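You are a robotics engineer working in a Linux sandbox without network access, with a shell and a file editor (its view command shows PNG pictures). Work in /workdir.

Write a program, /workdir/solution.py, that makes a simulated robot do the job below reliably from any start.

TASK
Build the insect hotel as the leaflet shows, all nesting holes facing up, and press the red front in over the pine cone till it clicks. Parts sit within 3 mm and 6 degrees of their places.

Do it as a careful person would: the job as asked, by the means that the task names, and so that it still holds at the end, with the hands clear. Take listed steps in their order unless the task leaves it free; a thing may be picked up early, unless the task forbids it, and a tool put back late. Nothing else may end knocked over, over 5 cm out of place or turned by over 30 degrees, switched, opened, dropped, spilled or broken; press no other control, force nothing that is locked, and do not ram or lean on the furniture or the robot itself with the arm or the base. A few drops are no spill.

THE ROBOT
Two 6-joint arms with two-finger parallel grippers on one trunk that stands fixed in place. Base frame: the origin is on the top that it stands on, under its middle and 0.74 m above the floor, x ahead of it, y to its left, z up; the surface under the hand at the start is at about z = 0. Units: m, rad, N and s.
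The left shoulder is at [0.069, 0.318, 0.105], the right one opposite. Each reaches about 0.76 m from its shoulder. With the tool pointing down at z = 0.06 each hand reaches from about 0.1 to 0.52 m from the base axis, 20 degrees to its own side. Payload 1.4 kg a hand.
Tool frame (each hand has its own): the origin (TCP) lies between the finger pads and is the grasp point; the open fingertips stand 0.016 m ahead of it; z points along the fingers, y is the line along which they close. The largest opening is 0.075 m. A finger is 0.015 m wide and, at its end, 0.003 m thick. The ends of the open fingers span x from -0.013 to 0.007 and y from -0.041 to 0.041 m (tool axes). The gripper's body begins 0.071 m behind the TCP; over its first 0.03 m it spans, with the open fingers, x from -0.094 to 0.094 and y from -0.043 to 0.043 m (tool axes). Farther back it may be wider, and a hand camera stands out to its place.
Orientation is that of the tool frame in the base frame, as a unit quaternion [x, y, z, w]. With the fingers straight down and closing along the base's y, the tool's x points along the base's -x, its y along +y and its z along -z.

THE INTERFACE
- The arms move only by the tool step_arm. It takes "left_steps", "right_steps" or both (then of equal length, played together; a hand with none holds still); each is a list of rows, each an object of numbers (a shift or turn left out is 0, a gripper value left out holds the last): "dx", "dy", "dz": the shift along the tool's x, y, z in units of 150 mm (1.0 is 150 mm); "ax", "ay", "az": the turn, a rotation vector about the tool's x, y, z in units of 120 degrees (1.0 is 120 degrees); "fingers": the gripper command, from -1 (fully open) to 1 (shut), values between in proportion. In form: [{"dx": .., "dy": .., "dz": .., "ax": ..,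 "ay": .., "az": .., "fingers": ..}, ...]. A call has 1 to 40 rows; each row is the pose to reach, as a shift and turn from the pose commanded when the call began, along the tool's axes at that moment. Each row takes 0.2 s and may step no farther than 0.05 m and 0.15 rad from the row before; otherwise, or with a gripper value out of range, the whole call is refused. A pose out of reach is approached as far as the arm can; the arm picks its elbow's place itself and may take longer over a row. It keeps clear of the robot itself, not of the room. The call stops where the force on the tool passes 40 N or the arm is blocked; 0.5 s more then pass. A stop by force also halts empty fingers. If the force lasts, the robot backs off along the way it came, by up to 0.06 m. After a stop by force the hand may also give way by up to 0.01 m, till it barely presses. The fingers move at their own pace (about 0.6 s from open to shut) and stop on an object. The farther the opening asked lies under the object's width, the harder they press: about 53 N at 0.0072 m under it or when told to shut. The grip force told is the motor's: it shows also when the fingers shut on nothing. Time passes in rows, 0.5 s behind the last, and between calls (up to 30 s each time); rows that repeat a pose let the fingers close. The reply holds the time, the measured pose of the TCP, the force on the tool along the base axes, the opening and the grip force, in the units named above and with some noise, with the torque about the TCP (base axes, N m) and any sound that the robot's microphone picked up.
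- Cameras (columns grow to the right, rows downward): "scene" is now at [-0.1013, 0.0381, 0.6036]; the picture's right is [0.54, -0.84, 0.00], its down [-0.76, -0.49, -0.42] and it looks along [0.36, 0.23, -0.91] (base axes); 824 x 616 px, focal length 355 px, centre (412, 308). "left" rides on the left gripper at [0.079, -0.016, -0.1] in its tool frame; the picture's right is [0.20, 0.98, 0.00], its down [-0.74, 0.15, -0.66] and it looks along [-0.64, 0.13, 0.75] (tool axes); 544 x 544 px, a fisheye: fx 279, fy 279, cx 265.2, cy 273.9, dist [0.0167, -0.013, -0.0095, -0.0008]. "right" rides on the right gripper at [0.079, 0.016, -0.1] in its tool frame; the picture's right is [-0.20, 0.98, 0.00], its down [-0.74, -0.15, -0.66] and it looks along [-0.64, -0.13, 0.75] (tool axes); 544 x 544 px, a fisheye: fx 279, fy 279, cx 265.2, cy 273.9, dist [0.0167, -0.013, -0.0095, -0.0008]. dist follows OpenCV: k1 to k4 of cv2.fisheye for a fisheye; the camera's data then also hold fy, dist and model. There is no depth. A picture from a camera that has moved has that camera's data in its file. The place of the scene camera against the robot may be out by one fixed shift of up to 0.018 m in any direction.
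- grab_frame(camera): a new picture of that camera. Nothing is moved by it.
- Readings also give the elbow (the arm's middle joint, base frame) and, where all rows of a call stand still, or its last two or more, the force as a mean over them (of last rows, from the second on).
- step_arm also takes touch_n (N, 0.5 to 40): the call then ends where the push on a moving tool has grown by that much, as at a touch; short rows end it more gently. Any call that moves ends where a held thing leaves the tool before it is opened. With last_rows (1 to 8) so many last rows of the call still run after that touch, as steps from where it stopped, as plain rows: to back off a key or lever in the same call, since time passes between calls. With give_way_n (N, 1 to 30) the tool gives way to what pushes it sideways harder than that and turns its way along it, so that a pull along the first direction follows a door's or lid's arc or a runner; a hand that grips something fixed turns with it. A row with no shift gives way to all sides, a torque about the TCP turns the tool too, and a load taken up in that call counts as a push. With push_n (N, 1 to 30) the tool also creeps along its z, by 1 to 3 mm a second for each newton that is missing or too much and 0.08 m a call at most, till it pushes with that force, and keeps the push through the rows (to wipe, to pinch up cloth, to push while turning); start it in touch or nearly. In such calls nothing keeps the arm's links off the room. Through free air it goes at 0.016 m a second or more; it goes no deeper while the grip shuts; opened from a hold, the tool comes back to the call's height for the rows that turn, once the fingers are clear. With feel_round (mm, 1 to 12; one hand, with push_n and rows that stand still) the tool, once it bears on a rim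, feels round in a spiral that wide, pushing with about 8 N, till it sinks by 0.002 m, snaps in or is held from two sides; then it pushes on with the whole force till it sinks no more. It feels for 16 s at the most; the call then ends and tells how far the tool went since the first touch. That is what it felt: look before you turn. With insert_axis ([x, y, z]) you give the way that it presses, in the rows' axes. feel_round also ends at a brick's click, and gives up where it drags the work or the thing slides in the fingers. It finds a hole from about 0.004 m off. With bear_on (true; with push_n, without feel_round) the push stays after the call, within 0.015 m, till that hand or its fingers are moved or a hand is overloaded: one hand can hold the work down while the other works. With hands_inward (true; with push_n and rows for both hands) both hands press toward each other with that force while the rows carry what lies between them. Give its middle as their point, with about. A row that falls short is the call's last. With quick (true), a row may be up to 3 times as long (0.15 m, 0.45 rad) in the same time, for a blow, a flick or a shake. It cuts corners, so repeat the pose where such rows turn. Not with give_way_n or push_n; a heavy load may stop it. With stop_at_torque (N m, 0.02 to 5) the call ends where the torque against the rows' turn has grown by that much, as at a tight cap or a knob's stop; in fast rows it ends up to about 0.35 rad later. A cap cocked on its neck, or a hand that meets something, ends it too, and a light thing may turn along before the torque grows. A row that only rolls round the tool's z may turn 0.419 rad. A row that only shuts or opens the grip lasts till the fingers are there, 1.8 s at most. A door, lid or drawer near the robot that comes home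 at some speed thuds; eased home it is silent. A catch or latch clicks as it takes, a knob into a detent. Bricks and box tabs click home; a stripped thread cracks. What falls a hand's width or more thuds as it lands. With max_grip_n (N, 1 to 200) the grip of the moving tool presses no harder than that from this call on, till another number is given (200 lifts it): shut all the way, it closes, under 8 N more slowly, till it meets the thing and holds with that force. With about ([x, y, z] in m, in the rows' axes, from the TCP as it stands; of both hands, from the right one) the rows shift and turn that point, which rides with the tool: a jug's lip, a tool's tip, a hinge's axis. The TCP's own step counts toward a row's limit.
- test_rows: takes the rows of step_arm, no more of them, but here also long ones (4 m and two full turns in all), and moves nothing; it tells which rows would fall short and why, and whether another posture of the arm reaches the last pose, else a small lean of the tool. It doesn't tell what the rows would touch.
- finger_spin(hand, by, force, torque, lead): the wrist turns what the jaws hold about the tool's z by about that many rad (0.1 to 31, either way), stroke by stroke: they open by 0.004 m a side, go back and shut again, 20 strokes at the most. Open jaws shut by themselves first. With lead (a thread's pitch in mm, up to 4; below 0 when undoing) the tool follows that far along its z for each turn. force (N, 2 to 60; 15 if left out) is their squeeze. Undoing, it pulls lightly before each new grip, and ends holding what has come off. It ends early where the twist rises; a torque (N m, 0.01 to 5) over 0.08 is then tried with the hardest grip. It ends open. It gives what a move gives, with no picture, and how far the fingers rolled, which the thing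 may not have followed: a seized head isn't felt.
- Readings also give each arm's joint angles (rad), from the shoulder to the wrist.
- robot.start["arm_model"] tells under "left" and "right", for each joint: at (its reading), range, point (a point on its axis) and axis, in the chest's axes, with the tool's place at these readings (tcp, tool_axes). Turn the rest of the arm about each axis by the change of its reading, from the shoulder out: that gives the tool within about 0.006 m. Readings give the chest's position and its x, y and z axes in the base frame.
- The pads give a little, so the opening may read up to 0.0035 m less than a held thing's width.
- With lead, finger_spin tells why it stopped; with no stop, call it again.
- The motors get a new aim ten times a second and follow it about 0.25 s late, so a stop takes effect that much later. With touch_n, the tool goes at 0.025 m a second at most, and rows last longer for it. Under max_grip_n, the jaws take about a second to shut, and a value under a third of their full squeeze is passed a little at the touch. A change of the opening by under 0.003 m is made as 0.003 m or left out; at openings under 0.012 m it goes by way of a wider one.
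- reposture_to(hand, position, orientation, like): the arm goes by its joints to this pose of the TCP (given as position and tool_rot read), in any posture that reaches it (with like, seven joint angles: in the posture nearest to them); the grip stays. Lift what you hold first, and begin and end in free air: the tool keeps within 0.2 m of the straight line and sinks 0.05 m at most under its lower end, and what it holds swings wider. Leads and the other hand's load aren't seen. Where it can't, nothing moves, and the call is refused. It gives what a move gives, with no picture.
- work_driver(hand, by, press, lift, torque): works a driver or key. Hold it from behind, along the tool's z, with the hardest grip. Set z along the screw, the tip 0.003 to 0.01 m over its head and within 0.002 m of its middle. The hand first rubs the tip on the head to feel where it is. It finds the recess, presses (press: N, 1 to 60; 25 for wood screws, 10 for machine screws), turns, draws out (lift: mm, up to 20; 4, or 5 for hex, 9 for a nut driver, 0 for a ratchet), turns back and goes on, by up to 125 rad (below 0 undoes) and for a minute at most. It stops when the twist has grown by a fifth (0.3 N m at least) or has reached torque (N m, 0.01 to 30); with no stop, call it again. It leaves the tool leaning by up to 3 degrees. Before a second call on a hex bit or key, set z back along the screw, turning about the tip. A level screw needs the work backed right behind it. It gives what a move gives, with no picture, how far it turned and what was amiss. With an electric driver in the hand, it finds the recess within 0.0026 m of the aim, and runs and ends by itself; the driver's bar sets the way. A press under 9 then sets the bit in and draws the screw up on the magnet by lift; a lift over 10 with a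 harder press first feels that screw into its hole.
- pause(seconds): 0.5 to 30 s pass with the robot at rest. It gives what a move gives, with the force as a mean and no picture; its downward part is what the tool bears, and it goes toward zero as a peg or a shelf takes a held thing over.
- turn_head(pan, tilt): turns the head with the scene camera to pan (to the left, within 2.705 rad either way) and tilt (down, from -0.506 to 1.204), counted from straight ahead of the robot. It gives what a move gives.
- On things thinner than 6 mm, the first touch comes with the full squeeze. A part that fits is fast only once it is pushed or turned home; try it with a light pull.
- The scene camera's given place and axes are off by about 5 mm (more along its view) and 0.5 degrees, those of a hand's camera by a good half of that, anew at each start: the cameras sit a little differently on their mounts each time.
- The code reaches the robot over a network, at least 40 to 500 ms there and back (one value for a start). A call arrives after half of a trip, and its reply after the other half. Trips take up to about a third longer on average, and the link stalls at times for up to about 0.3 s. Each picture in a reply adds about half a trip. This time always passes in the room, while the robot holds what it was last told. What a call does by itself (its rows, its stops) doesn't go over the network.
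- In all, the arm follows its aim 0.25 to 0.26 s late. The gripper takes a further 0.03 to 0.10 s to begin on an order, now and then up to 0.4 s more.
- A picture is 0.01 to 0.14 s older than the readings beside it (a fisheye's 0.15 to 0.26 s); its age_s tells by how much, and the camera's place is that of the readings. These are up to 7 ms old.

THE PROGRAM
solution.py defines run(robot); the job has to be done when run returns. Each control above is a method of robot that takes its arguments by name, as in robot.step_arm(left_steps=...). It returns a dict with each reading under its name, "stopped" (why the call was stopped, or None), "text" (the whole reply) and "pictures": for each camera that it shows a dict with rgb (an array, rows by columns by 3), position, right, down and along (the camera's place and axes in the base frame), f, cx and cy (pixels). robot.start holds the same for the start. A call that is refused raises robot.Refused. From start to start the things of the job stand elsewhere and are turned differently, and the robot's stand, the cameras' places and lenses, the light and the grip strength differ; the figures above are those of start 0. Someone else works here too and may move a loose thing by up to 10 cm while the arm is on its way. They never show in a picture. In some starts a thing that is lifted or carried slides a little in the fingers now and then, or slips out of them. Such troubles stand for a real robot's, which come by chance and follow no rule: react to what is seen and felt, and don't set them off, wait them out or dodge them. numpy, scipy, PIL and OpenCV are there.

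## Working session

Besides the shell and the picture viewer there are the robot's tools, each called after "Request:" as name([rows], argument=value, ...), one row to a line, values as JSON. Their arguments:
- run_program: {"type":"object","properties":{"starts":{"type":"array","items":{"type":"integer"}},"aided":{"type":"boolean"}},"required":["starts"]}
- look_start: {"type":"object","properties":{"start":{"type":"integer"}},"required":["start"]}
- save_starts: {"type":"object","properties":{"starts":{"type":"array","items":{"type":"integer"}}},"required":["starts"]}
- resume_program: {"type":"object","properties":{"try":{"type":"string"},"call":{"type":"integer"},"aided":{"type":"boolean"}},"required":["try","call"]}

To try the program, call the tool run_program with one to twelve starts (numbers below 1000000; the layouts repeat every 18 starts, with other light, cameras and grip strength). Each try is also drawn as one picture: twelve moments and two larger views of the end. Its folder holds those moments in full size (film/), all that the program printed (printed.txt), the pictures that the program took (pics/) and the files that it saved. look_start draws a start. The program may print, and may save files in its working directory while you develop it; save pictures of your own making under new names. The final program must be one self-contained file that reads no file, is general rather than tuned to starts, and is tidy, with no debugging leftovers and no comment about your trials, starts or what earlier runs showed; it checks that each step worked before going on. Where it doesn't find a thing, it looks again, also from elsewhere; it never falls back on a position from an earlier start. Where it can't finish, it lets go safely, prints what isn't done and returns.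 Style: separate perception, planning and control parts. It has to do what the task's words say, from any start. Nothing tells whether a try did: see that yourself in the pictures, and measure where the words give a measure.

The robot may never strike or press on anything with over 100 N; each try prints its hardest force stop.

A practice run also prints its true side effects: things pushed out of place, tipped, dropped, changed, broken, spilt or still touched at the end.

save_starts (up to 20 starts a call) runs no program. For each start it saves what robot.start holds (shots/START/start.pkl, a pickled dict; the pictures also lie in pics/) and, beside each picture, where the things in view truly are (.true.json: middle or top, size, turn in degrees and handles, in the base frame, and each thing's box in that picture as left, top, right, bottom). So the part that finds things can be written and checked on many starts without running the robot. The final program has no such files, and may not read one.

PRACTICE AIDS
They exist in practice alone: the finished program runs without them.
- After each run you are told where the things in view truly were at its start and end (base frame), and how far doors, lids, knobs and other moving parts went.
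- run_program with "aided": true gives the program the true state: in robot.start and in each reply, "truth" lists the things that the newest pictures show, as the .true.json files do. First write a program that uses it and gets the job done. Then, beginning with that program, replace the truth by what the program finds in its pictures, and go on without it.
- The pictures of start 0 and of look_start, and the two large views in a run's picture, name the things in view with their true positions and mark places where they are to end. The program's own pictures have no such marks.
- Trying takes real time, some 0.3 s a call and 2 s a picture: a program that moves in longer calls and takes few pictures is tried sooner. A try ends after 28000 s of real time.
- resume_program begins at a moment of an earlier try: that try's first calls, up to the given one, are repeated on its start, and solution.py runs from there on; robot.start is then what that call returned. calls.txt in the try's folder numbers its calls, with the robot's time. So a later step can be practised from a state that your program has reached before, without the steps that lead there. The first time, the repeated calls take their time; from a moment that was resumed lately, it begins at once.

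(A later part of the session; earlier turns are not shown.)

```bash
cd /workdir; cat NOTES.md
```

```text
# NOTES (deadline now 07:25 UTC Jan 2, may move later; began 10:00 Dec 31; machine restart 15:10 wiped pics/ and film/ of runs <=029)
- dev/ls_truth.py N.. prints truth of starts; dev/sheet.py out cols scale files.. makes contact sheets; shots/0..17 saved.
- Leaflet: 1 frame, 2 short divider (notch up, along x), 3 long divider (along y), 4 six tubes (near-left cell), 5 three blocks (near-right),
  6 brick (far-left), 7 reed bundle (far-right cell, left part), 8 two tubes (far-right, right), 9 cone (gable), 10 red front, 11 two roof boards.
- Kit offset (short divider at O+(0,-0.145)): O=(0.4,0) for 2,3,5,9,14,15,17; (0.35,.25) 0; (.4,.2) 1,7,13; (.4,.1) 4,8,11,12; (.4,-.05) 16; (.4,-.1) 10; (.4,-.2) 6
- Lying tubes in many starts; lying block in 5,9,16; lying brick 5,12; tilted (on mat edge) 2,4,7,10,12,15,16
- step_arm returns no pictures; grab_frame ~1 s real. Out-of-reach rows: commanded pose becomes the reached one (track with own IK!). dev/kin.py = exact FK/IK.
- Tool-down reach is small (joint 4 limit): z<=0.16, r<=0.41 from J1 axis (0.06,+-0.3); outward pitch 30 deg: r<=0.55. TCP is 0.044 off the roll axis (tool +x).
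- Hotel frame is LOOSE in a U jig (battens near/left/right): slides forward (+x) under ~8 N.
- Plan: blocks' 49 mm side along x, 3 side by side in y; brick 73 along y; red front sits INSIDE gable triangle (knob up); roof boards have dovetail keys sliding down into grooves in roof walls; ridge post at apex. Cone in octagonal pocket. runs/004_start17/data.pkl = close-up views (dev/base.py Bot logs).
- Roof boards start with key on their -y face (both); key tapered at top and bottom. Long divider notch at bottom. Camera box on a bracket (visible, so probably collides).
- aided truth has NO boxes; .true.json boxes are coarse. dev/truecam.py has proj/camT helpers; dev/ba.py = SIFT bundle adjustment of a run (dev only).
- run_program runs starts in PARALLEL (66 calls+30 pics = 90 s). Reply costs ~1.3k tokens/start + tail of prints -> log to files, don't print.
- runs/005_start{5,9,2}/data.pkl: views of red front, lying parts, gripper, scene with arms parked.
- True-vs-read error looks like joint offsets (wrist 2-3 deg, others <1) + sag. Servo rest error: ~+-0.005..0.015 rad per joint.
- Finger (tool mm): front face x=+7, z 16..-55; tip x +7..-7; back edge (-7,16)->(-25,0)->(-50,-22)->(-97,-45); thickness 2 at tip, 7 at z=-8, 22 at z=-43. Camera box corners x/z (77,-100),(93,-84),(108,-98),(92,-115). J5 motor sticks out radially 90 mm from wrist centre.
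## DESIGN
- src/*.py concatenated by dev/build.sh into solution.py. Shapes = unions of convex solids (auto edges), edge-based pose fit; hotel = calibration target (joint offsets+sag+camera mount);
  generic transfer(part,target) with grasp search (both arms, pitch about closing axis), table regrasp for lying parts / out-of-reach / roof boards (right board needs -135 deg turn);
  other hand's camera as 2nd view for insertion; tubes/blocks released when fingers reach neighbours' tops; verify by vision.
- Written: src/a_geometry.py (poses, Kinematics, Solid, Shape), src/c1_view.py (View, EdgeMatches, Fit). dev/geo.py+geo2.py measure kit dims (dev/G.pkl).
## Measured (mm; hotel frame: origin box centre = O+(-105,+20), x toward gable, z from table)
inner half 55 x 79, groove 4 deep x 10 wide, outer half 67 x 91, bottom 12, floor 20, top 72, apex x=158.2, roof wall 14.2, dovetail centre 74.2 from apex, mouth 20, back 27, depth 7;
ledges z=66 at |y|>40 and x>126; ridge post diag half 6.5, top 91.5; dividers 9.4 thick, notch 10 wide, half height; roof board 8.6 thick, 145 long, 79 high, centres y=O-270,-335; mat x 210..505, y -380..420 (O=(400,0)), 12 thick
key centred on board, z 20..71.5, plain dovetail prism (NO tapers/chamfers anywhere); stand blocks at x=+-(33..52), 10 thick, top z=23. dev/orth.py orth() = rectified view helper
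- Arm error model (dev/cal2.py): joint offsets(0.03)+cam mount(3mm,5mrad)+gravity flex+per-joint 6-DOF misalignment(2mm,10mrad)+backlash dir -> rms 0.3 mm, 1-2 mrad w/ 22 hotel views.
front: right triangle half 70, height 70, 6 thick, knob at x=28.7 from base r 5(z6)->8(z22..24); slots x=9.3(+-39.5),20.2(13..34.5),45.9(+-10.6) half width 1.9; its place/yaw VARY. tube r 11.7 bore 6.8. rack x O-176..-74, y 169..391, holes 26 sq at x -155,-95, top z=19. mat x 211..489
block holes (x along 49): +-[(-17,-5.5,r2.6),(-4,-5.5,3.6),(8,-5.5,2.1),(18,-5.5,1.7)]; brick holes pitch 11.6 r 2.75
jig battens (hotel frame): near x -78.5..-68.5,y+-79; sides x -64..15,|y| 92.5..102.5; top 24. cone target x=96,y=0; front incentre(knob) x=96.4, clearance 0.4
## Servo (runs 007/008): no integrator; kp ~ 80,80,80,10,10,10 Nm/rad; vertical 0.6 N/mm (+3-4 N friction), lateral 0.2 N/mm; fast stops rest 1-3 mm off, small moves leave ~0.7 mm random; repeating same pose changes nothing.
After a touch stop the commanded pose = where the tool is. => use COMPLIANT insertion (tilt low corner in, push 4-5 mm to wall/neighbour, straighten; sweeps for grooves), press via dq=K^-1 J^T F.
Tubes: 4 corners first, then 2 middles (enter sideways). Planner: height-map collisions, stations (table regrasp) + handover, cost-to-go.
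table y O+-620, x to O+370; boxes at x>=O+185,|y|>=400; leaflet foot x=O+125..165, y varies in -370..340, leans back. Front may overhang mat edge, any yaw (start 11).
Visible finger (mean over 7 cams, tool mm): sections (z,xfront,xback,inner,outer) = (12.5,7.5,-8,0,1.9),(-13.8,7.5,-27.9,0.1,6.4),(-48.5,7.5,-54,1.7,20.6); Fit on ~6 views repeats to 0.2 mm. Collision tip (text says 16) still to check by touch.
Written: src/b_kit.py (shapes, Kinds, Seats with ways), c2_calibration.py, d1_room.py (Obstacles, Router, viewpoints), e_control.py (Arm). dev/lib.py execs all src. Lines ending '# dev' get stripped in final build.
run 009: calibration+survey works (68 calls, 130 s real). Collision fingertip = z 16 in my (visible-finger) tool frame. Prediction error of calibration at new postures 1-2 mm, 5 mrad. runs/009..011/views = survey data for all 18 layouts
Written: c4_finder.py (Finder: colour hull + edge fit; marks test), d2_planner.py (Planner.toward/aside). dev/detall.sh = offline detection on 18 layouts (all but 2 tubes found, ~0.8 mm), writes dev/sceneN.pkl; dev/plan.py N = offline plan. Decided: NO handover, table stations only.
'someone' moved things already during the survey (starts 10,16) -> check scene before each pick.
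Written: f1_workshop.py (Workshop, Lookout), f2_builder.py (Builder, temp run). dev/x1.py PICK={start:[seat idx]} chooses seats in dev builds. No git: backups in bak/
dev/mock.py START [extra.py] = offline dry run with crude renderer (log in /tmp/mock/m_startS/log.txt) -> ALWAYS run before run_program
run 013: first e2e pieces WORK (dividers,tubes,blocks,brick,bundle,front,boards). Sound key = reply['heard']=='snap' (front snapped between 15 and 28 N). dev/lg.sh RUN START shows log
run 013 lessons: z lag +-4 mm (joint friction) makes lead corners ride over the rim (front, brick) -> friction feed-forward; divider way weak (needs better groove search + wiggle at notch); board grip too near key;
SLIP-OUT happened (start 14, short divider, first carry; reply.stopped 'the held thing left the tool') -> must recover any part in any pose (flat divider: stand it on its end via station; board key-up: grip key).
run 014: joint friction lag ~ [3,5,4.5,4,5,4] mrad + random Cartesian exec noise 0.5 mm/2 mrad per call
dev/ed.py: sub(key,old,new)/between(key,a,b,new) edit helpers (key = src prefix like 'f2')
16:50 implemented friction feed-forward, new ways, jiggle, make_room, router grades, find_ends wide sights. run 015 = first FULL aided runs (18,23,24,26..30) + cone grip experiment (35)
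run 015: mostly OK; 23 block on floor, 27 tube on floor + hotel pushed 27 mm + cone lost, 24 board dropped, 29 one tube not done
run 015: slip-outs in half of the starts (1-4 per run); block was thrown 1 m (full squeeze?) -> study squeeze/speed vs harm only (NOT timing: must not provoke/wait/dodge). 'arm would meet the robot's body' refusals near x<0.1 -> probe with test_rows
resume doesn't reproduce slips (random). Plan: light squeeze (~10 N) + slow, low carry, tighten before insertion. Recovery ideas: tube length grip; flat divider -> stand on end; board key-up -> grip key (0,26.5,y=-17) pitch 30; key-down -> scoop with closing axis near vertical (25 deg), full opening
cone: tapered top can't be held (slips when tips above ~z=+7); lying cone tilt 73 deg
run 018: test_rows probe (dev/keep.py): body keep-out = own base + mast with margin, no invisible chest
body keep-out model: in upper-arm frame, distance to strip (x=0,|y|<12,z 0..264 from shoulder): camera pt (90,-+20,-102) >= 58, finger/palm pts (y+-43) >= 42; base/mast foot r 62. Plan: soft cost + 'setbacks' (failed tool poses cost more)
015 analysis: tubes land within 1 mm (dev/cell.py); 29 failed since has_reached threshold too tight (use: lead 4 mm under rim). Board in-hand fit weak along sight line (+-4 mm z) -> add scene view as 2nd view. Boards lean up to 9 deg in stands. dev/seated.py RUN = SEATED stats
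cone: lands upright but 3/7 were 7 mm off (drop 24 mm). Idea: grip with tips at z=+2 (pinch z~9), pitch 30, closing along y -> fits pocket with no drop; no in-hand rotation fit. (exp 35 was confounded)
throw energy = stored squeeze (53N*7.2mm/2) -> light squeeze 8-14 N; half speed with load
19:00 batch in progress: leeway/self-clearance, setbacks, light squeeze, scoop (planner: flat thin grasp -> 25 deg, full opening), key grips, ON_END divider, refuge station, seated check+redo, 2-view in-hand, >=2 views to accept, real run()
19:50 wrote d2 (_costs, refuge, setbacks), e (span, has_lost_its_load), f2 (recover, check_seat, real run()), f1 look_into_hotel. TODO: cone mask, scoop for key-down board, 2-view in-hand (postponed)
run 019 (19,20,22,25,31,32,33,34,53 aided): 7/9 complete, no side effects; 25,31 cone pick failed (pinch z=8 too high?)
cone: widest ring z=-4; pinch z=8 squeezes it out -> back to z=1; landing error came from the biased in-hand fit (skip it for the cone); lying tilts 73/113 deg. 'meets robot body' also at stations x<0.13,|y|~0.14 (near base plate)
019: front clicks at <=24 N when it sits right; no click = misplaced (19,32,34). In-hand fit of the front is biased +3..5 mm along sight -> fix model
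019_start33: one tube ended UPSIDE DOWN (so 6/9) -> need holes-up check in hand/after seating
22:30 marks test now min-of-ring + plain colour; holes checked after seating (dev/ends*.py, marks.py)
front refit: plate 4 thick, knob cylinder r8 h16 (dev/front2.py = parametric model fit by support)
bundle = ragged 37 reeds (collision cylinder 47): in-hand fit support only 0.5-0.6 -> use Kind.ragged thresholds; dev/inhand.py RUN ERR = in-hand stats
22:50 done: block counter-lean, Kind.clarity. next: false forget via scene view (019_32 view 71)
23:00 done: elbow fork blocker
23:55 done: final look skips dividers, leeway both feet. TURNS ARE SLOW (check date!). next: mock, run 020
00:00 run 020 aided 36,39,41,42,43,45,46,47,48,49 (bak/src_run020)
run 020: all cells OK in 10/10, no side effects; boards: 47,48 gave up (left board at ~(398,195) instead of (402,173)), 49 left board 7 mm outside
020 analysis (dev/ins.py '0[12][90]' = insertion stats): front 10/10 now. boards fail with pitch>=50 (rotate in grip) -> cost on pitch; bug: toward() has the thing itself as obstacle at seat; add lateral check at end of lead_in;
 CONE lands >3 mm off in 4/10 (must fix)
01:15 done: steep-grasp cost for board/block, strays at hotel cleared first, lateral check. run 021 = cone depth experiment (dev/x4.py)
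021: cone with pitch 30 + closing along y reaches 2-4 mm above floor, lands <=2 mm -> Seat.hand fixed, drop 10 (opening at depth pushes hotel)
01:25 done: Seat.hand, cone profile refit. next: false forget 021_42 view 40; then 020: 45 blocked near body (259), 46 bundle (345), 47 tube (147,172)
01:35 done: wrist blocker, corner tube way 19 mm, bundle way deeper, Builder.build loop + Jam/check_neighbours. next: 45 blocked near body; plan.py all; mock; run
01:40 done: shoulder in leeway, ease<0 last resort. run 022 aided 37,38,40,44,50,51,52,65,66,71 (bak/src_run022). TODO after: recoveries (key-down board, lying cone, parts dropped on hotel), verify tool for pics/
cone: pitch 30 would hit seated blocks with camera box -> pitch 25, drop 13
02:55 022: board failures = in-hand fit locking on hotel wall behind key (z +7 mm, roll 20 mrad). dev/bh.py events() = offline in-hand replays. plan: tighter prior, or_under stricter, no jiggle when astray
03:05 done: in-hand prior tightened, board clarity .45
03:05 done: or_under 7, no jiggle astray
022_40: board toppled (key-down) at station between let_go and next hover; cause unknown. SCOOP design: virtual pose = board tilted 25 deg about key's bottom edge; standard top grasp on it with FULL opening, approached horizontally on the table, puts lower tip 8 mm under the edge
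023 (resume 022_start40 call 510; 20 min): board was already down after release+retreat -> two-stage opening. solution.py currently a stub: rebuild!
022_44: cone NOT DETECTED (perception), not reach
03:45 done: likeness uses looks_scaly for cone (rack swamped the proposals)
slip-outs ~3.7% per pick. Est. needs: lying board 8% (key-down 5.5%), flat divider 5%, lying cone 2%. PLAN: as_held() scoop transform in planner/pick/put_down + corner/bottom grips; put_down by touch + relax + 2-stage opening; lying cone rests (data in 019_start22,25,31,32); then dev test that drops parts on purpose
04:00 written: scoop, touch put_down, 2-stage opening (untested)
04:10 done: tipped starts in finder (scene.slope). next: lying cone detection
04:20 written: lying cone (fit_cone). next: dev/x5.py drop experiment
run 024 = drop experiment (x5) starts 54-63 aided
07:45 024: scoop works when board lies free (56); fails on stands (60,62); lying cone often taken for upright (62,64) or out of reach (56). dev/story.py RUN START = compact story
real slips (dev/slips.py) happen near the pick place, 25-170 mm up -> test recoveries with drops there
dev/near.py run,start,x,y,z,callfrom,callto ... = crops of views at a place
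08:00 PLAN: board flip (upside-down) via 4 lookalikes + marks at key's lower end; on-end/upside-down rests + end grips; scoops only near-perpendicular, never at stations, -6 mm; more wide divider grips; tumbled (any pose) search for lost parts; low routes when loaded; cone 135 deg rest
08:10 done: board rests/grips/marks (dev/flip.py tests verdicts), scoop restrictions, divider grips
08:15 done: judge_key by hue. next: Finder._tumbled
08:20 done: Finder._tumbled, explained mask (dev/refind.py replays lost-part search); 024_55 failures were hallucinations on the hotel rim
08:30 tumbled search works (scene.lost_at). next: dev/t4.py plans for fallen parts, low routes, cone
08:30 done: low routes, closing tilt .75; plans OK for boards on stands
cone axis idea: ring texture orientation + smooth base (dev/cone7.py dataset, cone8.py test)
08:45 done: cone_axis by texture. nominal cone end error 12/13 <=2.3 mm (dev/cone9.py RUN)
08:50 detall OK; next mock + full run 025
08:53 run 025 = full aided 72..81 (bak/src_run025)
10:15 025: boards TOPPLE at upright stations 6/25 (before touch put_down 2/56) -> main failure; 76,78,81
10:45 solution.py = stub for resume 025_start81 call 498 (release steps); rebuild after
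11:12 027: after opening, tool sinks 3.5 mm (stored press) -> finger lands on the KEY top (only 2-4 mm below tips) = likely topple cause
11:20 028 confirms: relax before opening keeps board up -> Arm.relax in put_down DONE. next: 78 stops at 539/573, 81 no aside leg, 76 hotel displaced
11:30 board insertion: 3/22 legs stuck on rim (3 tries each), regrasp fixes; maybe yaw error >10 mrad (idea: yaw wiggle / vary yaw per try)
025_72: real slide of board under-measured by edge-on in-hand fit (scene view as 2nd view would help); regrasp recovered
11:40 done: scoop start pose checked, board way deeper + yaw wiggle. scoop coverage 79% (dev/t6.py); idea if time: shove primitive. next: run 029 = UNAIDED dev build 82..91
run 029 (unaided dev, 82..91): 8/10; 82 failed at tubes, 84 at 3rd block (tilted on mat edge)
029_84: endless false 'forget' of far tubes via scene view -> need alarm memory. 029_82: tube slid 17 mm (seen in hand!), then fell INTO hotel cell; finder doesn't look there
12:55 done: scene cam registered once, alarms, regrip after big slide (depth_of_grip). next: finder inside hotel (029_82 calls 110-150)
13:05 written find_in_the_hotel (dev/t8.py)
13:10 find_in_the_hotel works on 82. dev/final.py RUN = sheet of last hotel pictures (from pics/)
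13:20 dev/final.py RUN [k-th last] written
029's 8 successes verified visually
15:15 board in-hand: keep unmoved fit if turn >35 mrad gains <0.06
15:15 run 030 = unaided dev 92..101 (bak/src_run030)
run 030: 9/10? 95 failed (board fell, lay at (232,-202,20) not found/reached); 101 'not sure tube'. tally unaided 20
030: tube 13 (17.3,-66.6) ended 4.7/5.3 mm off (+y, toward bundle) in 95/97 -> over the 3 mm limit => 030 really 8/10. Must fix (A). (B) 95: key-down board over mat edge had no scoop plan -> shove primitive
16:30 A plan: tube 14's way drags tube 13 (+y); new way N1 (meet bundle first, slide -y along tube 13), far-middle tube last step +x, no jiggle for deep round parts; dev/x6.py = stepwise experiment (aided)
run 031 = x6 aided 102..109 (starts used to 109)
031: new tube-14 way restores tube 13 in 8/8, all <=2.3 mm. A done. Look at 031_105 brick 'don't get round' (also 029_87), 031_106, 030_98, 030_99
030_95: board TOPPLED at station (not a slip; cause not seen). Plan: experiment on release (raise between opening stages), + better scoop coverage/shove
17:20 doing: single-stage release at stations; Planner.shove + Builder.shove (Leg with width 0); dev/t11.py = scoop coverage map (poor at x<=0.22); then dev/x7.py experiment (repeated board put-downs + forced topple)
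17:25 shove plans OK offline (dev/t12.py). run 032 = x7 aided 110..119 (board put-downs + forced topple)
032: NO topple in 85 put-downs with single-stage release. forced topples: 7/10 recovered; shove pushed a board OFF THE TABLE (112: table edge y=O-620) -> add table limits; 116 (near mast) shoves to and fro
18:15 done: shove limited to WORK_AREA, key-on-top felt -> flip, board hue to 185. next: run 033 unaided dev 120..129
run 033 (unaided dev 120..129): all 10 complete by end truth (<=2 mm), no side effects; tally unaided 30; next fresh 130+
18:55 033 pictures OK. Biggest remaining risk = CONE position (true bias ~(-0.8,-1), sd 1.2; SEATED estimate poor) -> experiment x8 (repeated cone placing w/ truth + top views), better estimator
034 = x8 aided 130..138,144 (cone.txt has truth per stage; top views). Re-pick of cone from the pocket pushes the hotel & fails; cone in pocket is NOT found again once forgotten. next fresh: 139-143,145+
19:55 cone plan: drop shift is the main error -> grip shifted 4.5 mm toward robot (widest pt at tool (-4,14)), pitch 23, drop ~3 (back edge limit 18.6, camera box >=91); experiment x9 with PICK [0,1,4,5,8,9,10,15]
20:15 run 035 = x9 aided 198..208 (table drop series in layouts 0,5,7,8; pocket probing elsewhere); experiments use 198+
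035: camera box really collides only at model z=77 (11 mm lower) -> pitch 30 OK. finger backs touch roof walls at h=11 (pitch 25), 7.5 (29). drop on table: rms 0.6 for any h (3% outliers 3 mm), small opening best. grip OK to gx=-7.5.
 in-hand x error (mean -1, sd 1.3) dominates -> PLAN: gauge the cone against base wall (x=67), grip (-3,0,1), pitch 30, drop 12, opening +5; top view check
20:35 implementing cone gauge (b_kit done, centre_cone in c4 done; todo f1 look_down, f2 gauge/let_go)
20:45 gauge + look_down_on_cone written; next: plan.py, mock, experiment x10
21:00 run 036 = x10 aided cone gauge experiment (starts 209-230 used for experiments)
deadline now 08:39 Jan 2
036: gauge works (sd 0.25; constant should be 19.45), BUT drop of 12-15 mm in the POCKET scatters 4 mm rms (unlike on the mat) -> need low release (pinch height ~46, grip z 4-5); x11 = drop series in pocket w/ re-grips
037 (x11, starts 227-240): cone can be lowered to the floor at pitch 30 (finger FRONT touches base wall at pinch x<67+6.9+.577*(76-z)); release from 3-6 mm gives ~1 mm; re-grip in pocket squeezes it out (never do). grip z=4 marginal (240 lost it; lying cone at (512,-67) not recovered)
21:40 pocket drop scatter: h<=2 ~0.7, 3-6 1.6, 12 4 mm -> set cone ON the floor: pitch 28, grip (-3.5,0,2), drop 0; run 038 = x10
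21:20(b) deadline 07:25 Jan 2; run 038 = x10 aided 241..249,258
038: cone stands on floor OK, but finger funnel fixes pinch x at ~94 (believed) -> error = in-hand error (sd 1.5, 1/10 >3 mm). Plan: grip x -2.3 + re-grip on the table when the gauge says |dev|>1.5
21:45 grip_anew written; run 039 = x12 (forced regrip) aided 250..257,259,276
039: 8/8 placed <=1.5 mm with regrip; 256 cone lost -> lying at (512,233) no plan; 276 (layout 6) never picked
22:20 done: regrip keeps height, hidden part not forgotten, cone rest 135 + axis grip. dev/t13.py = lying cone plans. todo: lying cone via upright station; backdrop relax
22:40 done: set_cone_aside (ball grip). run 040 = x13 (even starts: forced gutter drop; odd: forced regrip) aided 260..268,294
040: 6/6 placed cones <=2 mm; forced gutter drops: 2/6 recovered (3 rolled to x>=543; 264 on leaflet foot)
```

```bash
cd /workdir; cat src/f1_workshop.py src/f2_builder.py
```

```text
# =============================================================================
# The job
# =============================================================================

class Workshop:
    """The robot at its table: moves the arms through free air and keeps the scene up to date."""

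    def __init__(self, robot):
        self.robot = robot
        self.arms = [Arm(robot, hand) for hand in HANDS]
        self.scene = self.scene_camera = None
        self.table_colours = {}

    def other(self, arm):
        return self.arms[arm is self.arms[0]]

    def obstacles(self, arm, without=None):
        """What stands in this arm's way while the other one is parked."""
        other = self.other(arm)
        frames = other.model.frames(other.rest)
        parked = [apply(frames[joint], shape.corners) for joint, shape in [*ARM_LINKS, (-1, gripper_shape(FULL_OPENING))]]
        return Obstacles(self.scene.bodies(without) + parked)

    def travel(self, arm, posture, opening=None):
        """Takes the arm to a posture through free air, after the other one has made room."""
        if posture is not arm.rest:
            self.park(self.other(arm))
        arm.confirm_aim()
        if not arm.swing(Router(arm, self.obstacles(arm, arm.held)).route(arm.angles, posture), opening):
            raise Mishap(f"the {arm.hand} arm was stopped on its way")

    def park(self, arm):
        if np.abs(arm.angles - arm.rest).max() > 0.1:
            self.travel(arm, arm.rest)

    def stand_back(self):
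        for arm in self.arms * 2 if self.scene else ():
            with contextlib.suppress(Mishap, self.robot.Refused):
                self.park(arm)

    def get_ready(self):
        """Clears the view, finds the hotel and measures both arms against it. Returns the views taken."""
        for arm in self.arms:
            arm.swing([arm.aim - [0, 0.3, 0, 0, 0, 0], arm.rest], FULL_OPENING)
            arm.confirm_aim()
        for pan in (None, 0.0, 0.6, -0.6):
            if pan is not None:
                self.robot.turn_head(pan=pan, tilt=1.05)
            hotel = find_hotel(View(self.robot.grab_frame(camera="scene")["pictures"]["scene"]))
            if hotel is not None:
                break
        else:
            raise Mishap("the hotel's frame isn't to be seen")
        self.scene = Scene(hotel)
        log("hotel", hotel)  # dev
        views = [view for arm in self.arms for view in self.calibrate(arm)]
        self.scene.robot = make_pose(np.mean([arm.model.errors[:3] for arm in self.arms], axis=0) * [1, 1, 0])
        return views

    def calibrate(self, arm):
        middle = apply(self.scene.hotel, [0.02, 0, 0.05])
        postures, eyes = viewpoints(arm, middle, (0.19, 0.27), self.obstacles(arm))
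        chosen = spread_out(postures * [2, 1, 1, 1, 1.5, 0.7], np.argmax(eyes[:, 2] - 0.1 * np.abs(postures[:, 4:]).sum(axis=1)), 8)
        views = []
        for index in chosen[:1] + sorted(chosen[1:], key=lambda index: postures[index, 5]):
            self.travel(arm, postures[index])
            views.append(self.hand_view(arm))
            self.take_bearings(arm, views[-1], HOTEL_IN_JIG if arm.model.sightings else HOTEL, self.scene.hotel)
        if len(arm.model.sightings) < 4:
            raise Mishap(f"the {arm.hand} hand's camera doesn't find the hotel")
        arm.model.mount = find_mount(views[:4], arm.opening, arm.model.mount)
        arm.model.solve()
        log("mount", arm.model.mount, arm.model.errors * 1e3)  # dev
        for view in views:
            view.pose = arm.model.camera(view.angles)
        return views

    def take_bearings(self, arm, view, shape, pose):
        """Lets the arm's calibration learn from where a shape of known pose shows in the view."""
        prior = carried(view.certainty, view.pose, pose)
        others = self.scene.shapes()[shape is not TRAY:]
        if len(arm.model.sightings) < 8:
            fit = search(shape, pose, [view], prior, others)
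        else:
            fit = Fit(shape, pose, [view], prior, 12, others)
        log("bearings", arm.hand, fit.support, fit.count, difference(pose @ inverse(fit.pose) @ arm.tool, arm.tool) * 1e3)  # dev
        if fit.support > (0.4 if shape is TRAY else 0.55) and fit.count > 60:
            arm.model.learn(view.angles, pose @ inverse(fit.pose) @ view.pose, carried(fit.information, pose, view.pose))
            view.pose = arm.model.camera(view.angles)

    def hand_view(self, arm):
        view = View(arm.picture())
        view.angles = arm.angles
        view.pose, view.certainty = arm.model.camera(view.angles), arm.model.certainty(view.angles)
        return self._prepared(view, arm.hand)

    def scene_view(self):
        """A view from the scene camera. The first one, with the arms parked, tells where that camera truly is."""
        view = self._prepared(View(self.robot.grab_frame(camera="scene")["pictures"]["scene"]), "scene")
        if self.scene_camera is None:
            fit = search(HOTEL_IN_JIG, self.scene.jig, [view], spread(12 * MM, 0.01), tries=3)
            self.scene_camera = self.scene.jig @ inverse(fit.pose) @ view.pose
        view.pose = self.scene_camera
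        return view

    def _prepared(self, view, camera):
        view.blockers = [blocker for arm in self.arms for blocker in arm_blockers(arm, camera)]
        points = apply(self.scene.jig, grid((-0.2, 0.2), (-0.55, 0.55), 0.015))
        colours = table_colours(view, points[self.scene.off_the_mat(points) > 0.025])
        colours = self.table_colours[camera] = np.vstack([colours, self.table_colours.get(camera, view.white)])[:2000]
        view.white = white_of(colours)
        keep_view(view, camera)  # dev
        return view


class Lookout:
    """Looks for the parts and keeps the scene up to date."""

    def __init__(self, shop):
        self.shop, self.scene = shop, shop.scene
        self.last_seen, self.alarms = [], []

    def look_at(self, point, merit, distances=(0.22, 0.3), sights=AHEAD):
        """A list with the view of a point from the eye that has the most merit, or an empty one."""
        options = []
        for arm in self.shop.arms:
            postures, eyes = viewpoints(arm, point, distances, self.shop.obstacles(arm), sights)
            merits = merit(eyes) - 0.05 * np.abs(postures[:, 4:]).sum(axis=1) - 0.02 * np.abs(postures - arm.angles).max(axis=1)
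            options += [(merits[index], arm, postures[index]) for index in np.argsort(-merits)[:2]]
        for _, arm, posture in sorted(options, key=lambda option: -option[0]):
            with contextlib.suppress(Mishap):
                self.shop.travel(arm, posture)
                view = self.shop.hand_view(arm)
                self.shop.take_bearings(arm, view, TRAY, self.scene.jig)
                return [view]
        return []

    def look_anew(self, point, views):
        """Adds a view of the point from a side that the other views don't have."""
        sides = [unit(view.eye - point) for view in views
                 if np.linalg.norm(view.eye - point) < 0.35 and view.shows(point[None], self.scene.shapes()[:1]).all()]

        def novelty(eyes):
            sights = unit(eyes - point)
            return sights[:, 2] + 1.5 * np.min([np.linalg.norm(sights - side, axis=1) for side in sides] or 0, axis=0)

        views += self.look_at(point, novelty)

    def survey(self, views=()):
        """Looks for the missing parts: where they were last seen, all over the table, and at what seems doubtful."""
        for arm in self.shop.arms:
            self.shop.park(arm)
        views = [*views, self.shop.scene_view()]
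        table = list(apply(self.scene.jig, [(x, y, 0.03) for y in (-0.45, -0.22, 0.22, 0.45) for x in (-0.12, 0.12)]))
        between = list(apply(self.scene.jig, [(0, 0.36, 0.03), (0.1, 0.33, 0.03), (-0.17, 0, 0.03), (0, -0.33, 0.03)]))
        doubtful = []
        for places in (self.last_seen * 3, doubtful, table, doubtful, between, doubtful):
            if places and any(map(self.scene.missing, KINDS)):
                for place in places:
                    self.look_anew(place, views)
                finder = Finder(self.scene, views)
                doubtful[:] = [place for kind in KINDS if self.scene.missing(kind) for place in finder.find(kind)[:2] * 2]
                log("survey", len(views), "missing", [kind.name for kind in KINDS if self.scene.missing(kind)])  # dev
        for kind, place in self.scene.lost_at.items():
            if self.scene.missing(kind) and HOTEL_BULK.distance(apply(inverse(self.scene.hotel), place)) < 0.07:
                for x in (-0.03, 0.03, 0.09):
                    self.look_anew(apply(self.scene.hotel, [x, 0, 0.09]), views)
                Finder(self.scene, views).find_in_the_hotel(kind)
        self.last_seen = []
        for thing in self.scene.loose():
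            if thing.kind.marks and not thing.ends_known:
                thing.turn_right_way_round(views, self.scene)
            log("  thing", thing.kind.name, thing.pose, thing.ends_known)  # dev

    def find_ends(self, thing):
        """Looks at a part from several sides until it is clear where its holes, key or tip are. Tells whether it is."""
        kind, others, views = thing.kind, self.scene.shapes(thing), []
        if kind is CONE:
            for _ in range(2 if thing.pose[2, 2] > 0.9 else 4):
                self.look_anew(thing.position, views)
            thing.pose, thing.ends_known = fit_cone(self.scene, thing.position, views, others).pose if views else thing.pose, True
            log("ends", kind.name, thing.pose, true_state(thing))  # dev
            return True
        obstacles, poses = Obstacles(self.scene.bodies(thing)), thing.pose @ kind.lookalikes

        def frontal(eyes):
            spots, normals = apply(poses, kind.marks[1].mean(axis=0)[None])[:, 0], poses[:, :3, :3] @ kind.marked_face
            sights = unit(eyes[:, None] - spots)
            lines = spots[:, None] + sights[:, :, None] * np.arange(0.01, 0.15, 0.004)[:, None]
            slants = (np.sum(sights * normals, axis=2) * (obstacles.headroom(lines, 1) > 0)).max(axis=1, initial=0)
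            clearness = slants * 0.5 / np.linalg.norm(eyes - thing.position, axis=1)
            return slants + clearness - 0.5 * sum(np.linalg.norm(eyes - view.eye, axis=1) < 0.05 for view in views)

        for lead in [1.0] * (len(poses) + 1) + [0.3]:
            views += self.look_at(thing.position, frontal, (0.18, 0.32), AHEAD + BESIDE_THE_FINGERS)
            poses = thing.turn_right_way_round(views, self.scene, lead)
            log("ends", kind.name, thing.pose, len(poses))  # dev
            if thing.ends_known:
                return True
        return False

    def forget(self, thing):
        log("forget", thing.kind.name, thing.pose)  # dev
        self.scene.things.remove(thing)
        self.scene.lost_at[thing.kind] = np.append(thing.position[:2], 0.03)
        self.last_seen.append(self.scene.lost_at[thing.kind])

    def notice_moves(self, view, seen):
        """Forgets the loose parts that this view doesn't show in their places, unless they were found there again before."""
        for thing in self.scene.loose():
            if thing is seen or sum(np.linalg.norm(thing.position - place) < 8 * MM for place in self.alarms) > 1:
                continue
            tints = tints_within(thing.kind, thing.pose, [view], self.scene.shapes(thing))
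            near = view.fisheye is None or np.linalg.norm(view.eye - thing.position) < 0.3
            if near and len(tints) > 15 and has_colour(tints, ANY_PART).mean() < 0.45:
                self.alarms.append(thing.position)
                self.forget(thing)

    def look_closely(self, arm, thing):
        """Measures a part on the table from the hand that hovers over it, unless its neighbours hide it."""
        view, kind, others = self.shop.hand_view(arm), thing.kind, self.scene.shapes(thing)
        edged, lean = [view.for_edges_of(kind)], 0.003 if kind.scaly else 0.015
        fit = Fit(kind.shape, thing.pose, edged, spread((3 * MM, 3 * MM, lean / 15), (lean, lean, 0.04)), 6, others)
        if fit.support < 0.6:
            fit = search(kind.shape, thing.pose, edged, spread((6 * MM, 6 * MM, lean / 15), (lean, lean, 0.1)), others, 3, 1500)
        solid = has_colour(tints_within(kind, fit.pose, [view], others), ANY_PART)
        log("closely", kind.name, fit.pose, fit.support, solid.sum() / max(len(solid), 1), len(solid), fit.count, difference(fit.pose, thing.pose) * 1e3, view.n)  # dev
        if fit.support > 0.45 and len(solid) and solid.mean() > (0.25 if fit.support > 0.7 else 0.65):
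            thing.pose = fit.pose
        elif len(tints_within(kind, thing.pose, [view], others)) > 2:
            self.forget(thing)
        self.notice_moves(view, thing)
        self.notice_moves(self.shop.scene_view(), thing)
        if self.last_seen:
            raise Mishap("a part isn't where it was")

    def look_in_hand(self, arm, view):
        """Measures how the part sits between the fingers, unless its outline is too ragged. Tells whether all is well."""
        kind, tool = arm.held.kind, arm.tool
        if kind.scaly:
            return True
        pose = tool @ arm.grip

        def play(slide, sink, swing):
            return carried(spread((slide, 0.6 * MM, sink), (0.012, swing, 0.012), tool), tool @ PINCH, pose)

        unmoved = Fit(kind.shape, pose, [view], play(0.5 * MM, 0.3 * MM, 0.008), 6)
        fit = Fit(kind.shape, pose, [view], play(2 * MM, 0.8 * MM, 0.05), 6)
        if gap(fit.pose, pose)[1] > 0.045 and fit.support < unmoved.support + 0.06:
            fit = unmoved
        for prior, lead in ((play(5 * MM, 4 * MM, 0.2), 0.05), (play(8 * MM, 6 * MM, 0.6), 0.15)):
            if fit.support < kind.clarity:
                wider = search(kind.shape, pose, [view], prior)
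                fit = wider if wider.support > fit.support + lead else fit
        log("in hand", fit.support, fit.count, difference(inverse(tool) @ fit.pose, arm.grip) * 1e3, view.n)  # dev
        if fit.support > 0.4:
            arm.grip = inverse(tool) @ fit.pose
        arm.held.pose = tool @ arm.grip
        log("   ", true_state(arm.held))  # dev
        return fit.support > 0.4

    def look_at_hotel(self, view):
        """The hotel's pose as a hand finds it from where it is. It is loose in its jig, so the scene follows it."""
        hotel, others = self.scene.hotel, self.scene.shapes()[1:]
        doubt = np.linalg.inv(carried(view.certainty, view.pose, hotel))
        slide = np.diag([2 * MM, MM, 0, 0, 0, 0.01]) ** 2
        fit = Fit(HOTEL, hotel, [view], np.linalg.inv(doubt + slide), 6, others)
        if fit.support < 0.6:
            fit = search(HOTEL, hotel, [view], np.linalg.inv(doubt + 25 * slide), others)
        log("hotel", fit.support, fit.count, difference(fit.pose, self.scene.jig) * 1e3, view.n)  # dev
        if fit.support < 0.4:
            raise Mishap("the hotel isn't where it was")
        self.scene.move_hotel(level_pose(*fit.pose[:2, 3], 0, yaw_of(fit.pose)))
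< truncated lines 276-448 >
... MM)
            raise Mishap(f"the fingers don't get down to the {thing.kind.name}")
        return tool, hover

    def shove(self, leg):
        """Pushes the part toward its station as long as it gives way. Where it has got to must then be seen."""
        arm, thing = leg.arm, leg.thing
        start, hover = self.approach(leg)
        way = (leg.station[:3, 3] - thing.position) * [1, 1, 0]
        for share in (0.25, 0.5, 0.75, 1):
            arm.glide([shift(*share * way) @ start], 4 * MM)
            moved = (arm.tool - start)[:3, 3] * [1, 1, 0]
            log("  shoved", moved * 1e3, share * way * 1e3, arm.reply[arm.hand + "_wrist_force"])  # dev
            if np.linalg.norm(moved - share * way) > 15 * MM:
                break
        thing.pose = shift(*moved) @ thing.pose
        self.lookout.forget(thing)
        back = shift(*moved - 8 * MM * unit(way))
        arm.glide([back @ start, self.reachable(arm, back @ hover, (0.02, 0.01, 0))], 6 * MM)

    def pick(self, leg):
        self.take(leg, *self.approach(leg))

    def take(self, leg, tool, hover):
        """Shuts the fingers, which are about at the pose `tool`, on the part and lifts it."""
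        arm, thing = leg.arm, leg.thing
        arm.shut(thing.kind.squeeze * (2 if leg.is_scoop else 1))
        log("shut", arm.opening * 1e3, leg.width * 1e3, difference(arm.tool, tool) * 1e3)  # dev
        if not -5 * MM < arm.opening - leg.width < 3.5 * MM:
            has_its_key_on_top = thing.kind is BOARD and thing.pose[2, 2] > 0.9 and abs(arm.opening - leg.width - 7 * MM) < 2 * MM
            arm.open(leg.opening)
            arm.glide([hover], 6 * MM)
            if has_its_key_on_top and not self.scene.is_in_a_stand(thing.pose):
                thing.pose = thing.pose @ turn(1, np.pi)
            else:
                self.lookout.forget(thing)
            raise Mishap(f"the fingers didn't close on the {thing.kind.name}")
        arm.held, arm.grip = thing, inverse(arm.tool) @ tool @ inverse(leg.grasp)
        arm.grip[1, 3] = inverse(leg.grasp)[1, 3]
        origin, depth = thing.pose, self.depth_of_grip(arm)
        self.lift(arm)
        self.lookout.look_in_hand(arm, self.shop.hand_view(arm))
        if self.depth_of_grip(arm) < min(depth, 0) - 3.5 * MM and not leg.is_scoop and thing.troubles < 3:
            self.lower(arm, origin)
            self.let_go(arm)
            raise Mishap(f"the {thing.kind.name} has slid nearly out of the fingers")

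    def depth_of_grip(self, arm):
        """How far within the load the fingers pinch it."""
        return -arm.held.kind.shape.distance((inverse(arm.grip) @ PINCH)[:3, 3])

    def clearance(self, arm):
        """How far the load could sink before it touches something."""
        return self.shop.obstacles(arm, arm.held).headroom(apply(arm.tool @ arm.grip, arm.held.kind.shape.points), 1) + 4 * MM

    def lift(self, arm):
        """Raises the load straight up until it is clear of its neighbours."""
        rise = max(25 * MM, 12 * MM - self.clearance(arm))
        arm.glide([self.reachable(arm, arm.tool, np.linspace(rise, 0, 8))], 6 * MM)
        self.check_hold(arm)

    def check_hold(self, arm):
        if arm.has_lost_its_load():
            thing, arm.held = arm.held, None
            thing.pose = arm.tool @ arm.grip
            self.lookout.forget(thing)
            raise Mishap(f"the {thing.kind.name} slipped out of the fingers")

    def carry(self, arm, pose):
        """Brings the load to this pose or a little below."""
        self.go_to(arm, pose @ inverse(arm.grip), (0, -0.005, -0.01))
        self.check_hold(arm)

    def put_down(self, arm, pose):
        thing = arm.held
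        self.carry(arm, shift(z=25 * MM) @ pose)
        is_seen = self.lookout.look_in_hand(arm, self.shop.hand_view(arm))
        self.lower(arm, pose)
        self.let_go(arm)
        thing.troubles -= 1
        if not is_seen or thing.kind is CONE:
            self.lookout.forget(thing)

    def lower(self, arm, pose):
        """Lowers the load toward this pose until the ground holds it back, and takes the push off."""
        for height in MM * np.array([12, -4, -8, -12]):
            arm.glide([shift(z=height) @ pose @ inverse(arm.grip)])
            if height < 0 and (arm.tool @ arm.grip)[2, 3] > pose[2, 3] + height + 2.5 * MM:
                break
        arm.relax()
        self.check_hold(arm)
        log("put down", difference(arm.tool @ arm.grip, pose) * 1e3)  # dev
        arm.held.pose = pose

    def grip_anew(self, leg):
        """Stands the load on the table and moves the fingers to where they were meant to have it."""
        arm, thing = leg.arm, leg.thing
        self.regrips += 1
        station = self.planner(thing.kind).refuge(arm)
        if station is not None:
            self.carry(arm, shift(z=25 * MM) @ station)
            self.lower(arm, station)
            thing.pose, arm.held = arm.tool @ arm.grip, None
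            tool = thing.pose @ leg.grasp
            tool[2, 3] = arm.tool[2, 3]
            arm.open(arm.opening + 8 * MM)
            arm.glide([tool])
            arm.settle(tool, PINCH[:3, 3], 0.8 * MM)
            log("  anew", difference(arm.tool, tool) * 1e3, true_state(thing))  # dev
            self.take(leg, tool, hovering(tool, thing.corners))

    def let_go(self, arm, by=Planner.RELEASE):
        """Opens the fingers just a little, so that they keep the part from toppling, and draws them off."""
        hover, arm.held = hovering(arm.tool, arm.held.corners), None
        arm.open(arm.opening + 2 * MM + by)
        arm.glide([self.reachable(arm, hover, rises) for rises in ((0, -0.005, -0.01), (0.02, 0.01, 0, -0.005, -0.01))], 5 * MM)

    def recover(self, arm):
        """After a mishap, notes where it happened and sets down what the hand holds."""
        with contextlib.suppress(Mishap):
            if arm.held:
                self.check_hold(arm)
            if not self.lookout.last_seen:
                arm.setbacks.append(self.goal)
        for _ in range(3):
            station = arm.held and self.planner(arm.held.kind).refuge(arm)
            try:
                if station is not None:
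                    arm.held.troubles += 1
                    self.put_down(arm, station)
            except Mishap:
                log("MISHAP in recovery", sys.exc_info()[1])  # dev
                arm.setbacks.append(self.goal)
        if arm.held:
            self.set_down_on_the_spot(arm)

    def set_down_on_the_spot(self, arm):
        with contextlib.suppress(Mishap):
            arm.glide([self.reachable(arm, arm.tool, np.linspace(-max(self.clearance(arm), 0), 0, 8))])
        arm.held.pose = arm.tool @ arm.grip
        self.lookout.forget(arm.held)
        with contextlib.suppress(Mishap):
            self.let_go(arm)

    def insert(self, leg, seat):
        arm, thing = leg.arm, leg.thing
        for _ in range(3):
            self.carry(arm, self.scene.hotel @ seat.above @ leg.symmetry)
            if not thing.kind.scaly:
                arm.shut()
            view = self.shop.hand_view(arm)
            if not self.lookout.look_in_hand(arm, view):
                raise Mishap(f"the {thing.kind.name} has shifted in the fingers")
            hotel, arm.sounds = self.lookout.look_at_hotel(view), ""
            if (self.stand_cone if thing.kind is CONE else self.lead_in)(leg, seat, hotel):
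                if thing.kind is not FRONT or self.press_home(arm):
                    break
            self.lift(arm)
        else:
            raise Jam(f"the {thing.kind.name} doesn't go in")
        thing.pose, thing.seat = self.scene.hotel @ seat.pose @ leg.symmetry, seat
        with contextlib.suppress(Mishap):
            self.let_go(arm, 2 * MM if thing.kind is CONE else Planner.RELEASE)
        self.check_seat(thing, [self.shop.hand_view(arm)])

    def check_seat(self, thing, views):
        """Looks whether the part sits in its seat. If it sits badly and can be taken again, it counts as loose."""
        pose = self.lookout.look_down_on_cone(thing) if thing.kind is CONE else self.lookout.look_into_hotel(thing, views)
        if pose is None:
            self.lookout.forget(thing)
            raise Mishap(f"the {thing.kind.name} isn't in its place")
        if not self.scene.sits_well(thing, pose) and thing.kind is not FRONT and thing.troubles < 5:
            thing.pose = pose
            if thing.kind is not CONE and self.planner(thing.kind).toward(thing.seat, [thing]):
                thing.seat = None
                raise Mishap(f"the {thing.kind.name} sits badly")

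    def check_neighbours(self, seat):
        """Looks whether a part beside this seat has shifted into the way."""
        neighbours, views = [thing for thing in self.scene.things if thing.seat and thing.kind in (TUBE, BLOCK, BUNDLE)
                             and gap(thing.seat.pose, seat.pose)[0] < 42 * MM], []
        if neighbours:
            self.lookout.look_anew(neighbours[0].position, views)
        for thing in neighbours if views else ():
            with contextlib.suppress(Mishap):
                self.check_seat(thing, views)

    def lead_in(self, leg, seat, hotel):
        """Takes the load along the seat's way and down. Tells whether it went in."""
        arm, holding = leg.arm, leg.symmetry @ inverse(leg.arm.grip)
        lead, way, home = (inverse(holding) @ seat.lead)[:3, 3], hotel @ seat.way @ holding, hotel @ seat.home @ holding
        frames = arm.model.frames(np.nan_to_num(arm.model.angles(self.scene.hotel @ seat.pose @ holding))[None])
        room = headroom(frames, arm.opening + 2 * MM + Planner.RELEASE, self.shop.obstacles(arm, arm.held))[0]
        if -room > seat.drop + 8 * MM:
            raise Mishap("the fingers have no room in the hotel")
        end = shift(z=np.clip(-room, -2 * MM, seat.drop)) @ home

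        def has_reached(tool, or_under=-1.0):
            self.check_hold(arm)
            log("  reached", (apply(arm.tool, lead) - apply(hotel @ seat.pose @ holding, lead)) * 1e3, (apply(tool, lead) - apply(hotel @ seat.pose @ holding, lead)) * 1e3, difference(arm.tool, tool)[3:] * 1e3, arm.reply[arm.hand + "_wrist_force"])  # dev
            return apply(arm.tool, lead)[2] < max(max(apply(tool, lead)[2], apply(home, lead)[2]) + 4.5 * MM, or_under)

        def is_over_its_place(tolerance):
            return np.linalg.norm((apply(arm.tool, lead) - apply(hotel @ seat.pose @ holding, lead))[:2]) < tolerance

        arm.glide(way[:1], 4 * MM)
        log("  start", (apply(arm.tool, lead) - apply(way[0], lead)) * 1e3, "room", room * 1e3)  # dev
        arm.settle(way[0], lead)
        if np.linalg.norm(apply(arm.tool, lead) - apply(way[0], lead)) > 5 * MM:
            return False
        for step in way[1:-1] if STEPWISE(seat) else []:  # dev
            arm.glide([step], 2.5 * MM)  # dev
            log("  step", (apply(arm.tool, lead) - apply(hotel @ seat.pose @ holding, lead)) * 1e3, (apply(step, lead) - apply(hotel @ seat.pose @ holding, lead)) * 1e3, difference(arm.tool, step)[3:] * 1e3)  # dev
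            way = way[-2:]  # dev
        arm.glide(way[1:], 2.5 * MM)
        if not has_reached(way[-1], or_under=hotel[2, 3] + (RIM - 7) * MM):
            return False
        arm.glide([end], 4 * MM)
        falls_from = apply(home, lead)[2] + seat.drop + 8 * MM if seat.kind is TUBE else -1.0
        for _ in range(3):
            if not has_reached(end, or_under=falls_from) and is_over_its_place(9 * MM):
                self.jiggle(arm, end)
        return has_reached(end, or_under=falls_from) and is_over_its_place(5.5 * MM)

    def stand_cone(self, leg, seat, hotel):
        """Stands the cone on the floor, since no wall guides it and it would hop if dropped. Tells whether it got there.

        Its ragged outline doesn't show just where the fingers have it, so it is first touched against the gable's base.
        Down in the gable the fingers have one place only: a cone that is held too far from that is gripped anew.
        """
        arm, holding = leg.arm, leg.symmetry @ inverse(leg.arm.grip)
        arm.glide(hotel @ np.array([*seat.way, seat.step(-15, 0, -28)]) @ holding)
        self.check_hold(arm)
        touch = (inverse(hotel) @ arm.tool @ arm.grip)[0, 3]
        offset = shift(x=np.clip(touch - GABLE_BASE * MM - CONE_RADIUS, -6 * MM, 6 * MM))
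        holding = inverse(seat.pose) @ offset @ seat.pose @ holding
        arm.grip = inverse(holding) @ leg.symmetry
        log("GAUGE", offset[0, 3] * 1e3, "pinch", (seat.pose @ holding @ PINCH)[:3, 3] * 1e3, arm.reply[arm.hand + "_wrist_force"])  # dev
        if abs((seat.pose @ holding @ PINCH)[0, 3] - ROOM_FOR_FINGERS) > (1.6 + 0.25 * self.regrips) * MM:
            arm.glide(hotel @ np.array([*seat.way[::-1], seat.above]) @ holding, 6 * MM)
            self.grip_anew(leg)
            return False
        way = hotel @ np.array([seat.step(0, 0, height) for height in (-28, -42, -53.5)]) @ holding
        arm.glide(way[:2])
        arm.settle(way[1], PINCH[:3, 3], 0.8 * MM)
        arm.glide(way[2:], 2 * MM)
        log("  stood", difference(arm.tool, way[2]) * 1e3, apply(inverse(hotel) @ arm.tool, PINCH[:3, 3]) * 1e3, arm.reply[arm.hand + "_wrist_force"])  # dev
        self.check_hold(arm)
        return gap(arm.tool, way[2])[0] < 9 * MM

    def jiggle(self, arm, end):
        """Frees a load that has stuck on its way down: circles with a light push, then goes on."""
        height = arm.tool[2, 3] - end[2, 3]
        circle = [nudged(end, [7 * MM * np.cos(a), 7 * MM * np.sin(a), height - a * MM / 2, 0, 0, 0]) for a in range(13)]
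        arm.glide(circle + [end], 4 * MM)

    def press_home(self, arm):
        """Presses the front down, harder each time, until it clicks. Tells whether it did."""
        angles, point = arm.angles, arm.grip[:3, 3]
        for force in (15, 24, 33, 40):
            if arm.has_heard_a_click():
                break
            arm.bear_down(angles, point, [(0, 0, -force)])
            log("  press", force, difference(arm.kinematics.tool(arm.angles), arm.kinematics.tool(angles)) * 1e3, arm.reply[arm.hand + "_wrist_force"])  # dev
        arm.bear_down(arm.angles, point, [(0, 0, 0)])
        return arm.has_heard_a_click()


def run(robot):
    shop = Workshop(robot)
    try:
        views = shop.get_ready()
        lookout = Lookout(shop)
        chosen_seats(shop)  # dev
        lookout.survey(views)
        Builder(shop, lookout).build()
        for thing in lookout.misplaced_parts():
            log("MISPLACED", thing.kind.name)  # dev
            print(f"Not sure that it sits in its place: a {thing.kind.name}.")
    except (Mishap, robot.Refused) as trouble:
        log("GIVEN UP", trouble)  # dev
        seats = shop.scene.empty_seats() if shop.scene else SEATS
        print(f"Stopped: {trouble}. Not put in: {', '.join(seat.kind.name for seat in seats) or 'nothing'}.")
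    shop.stand_back()
```

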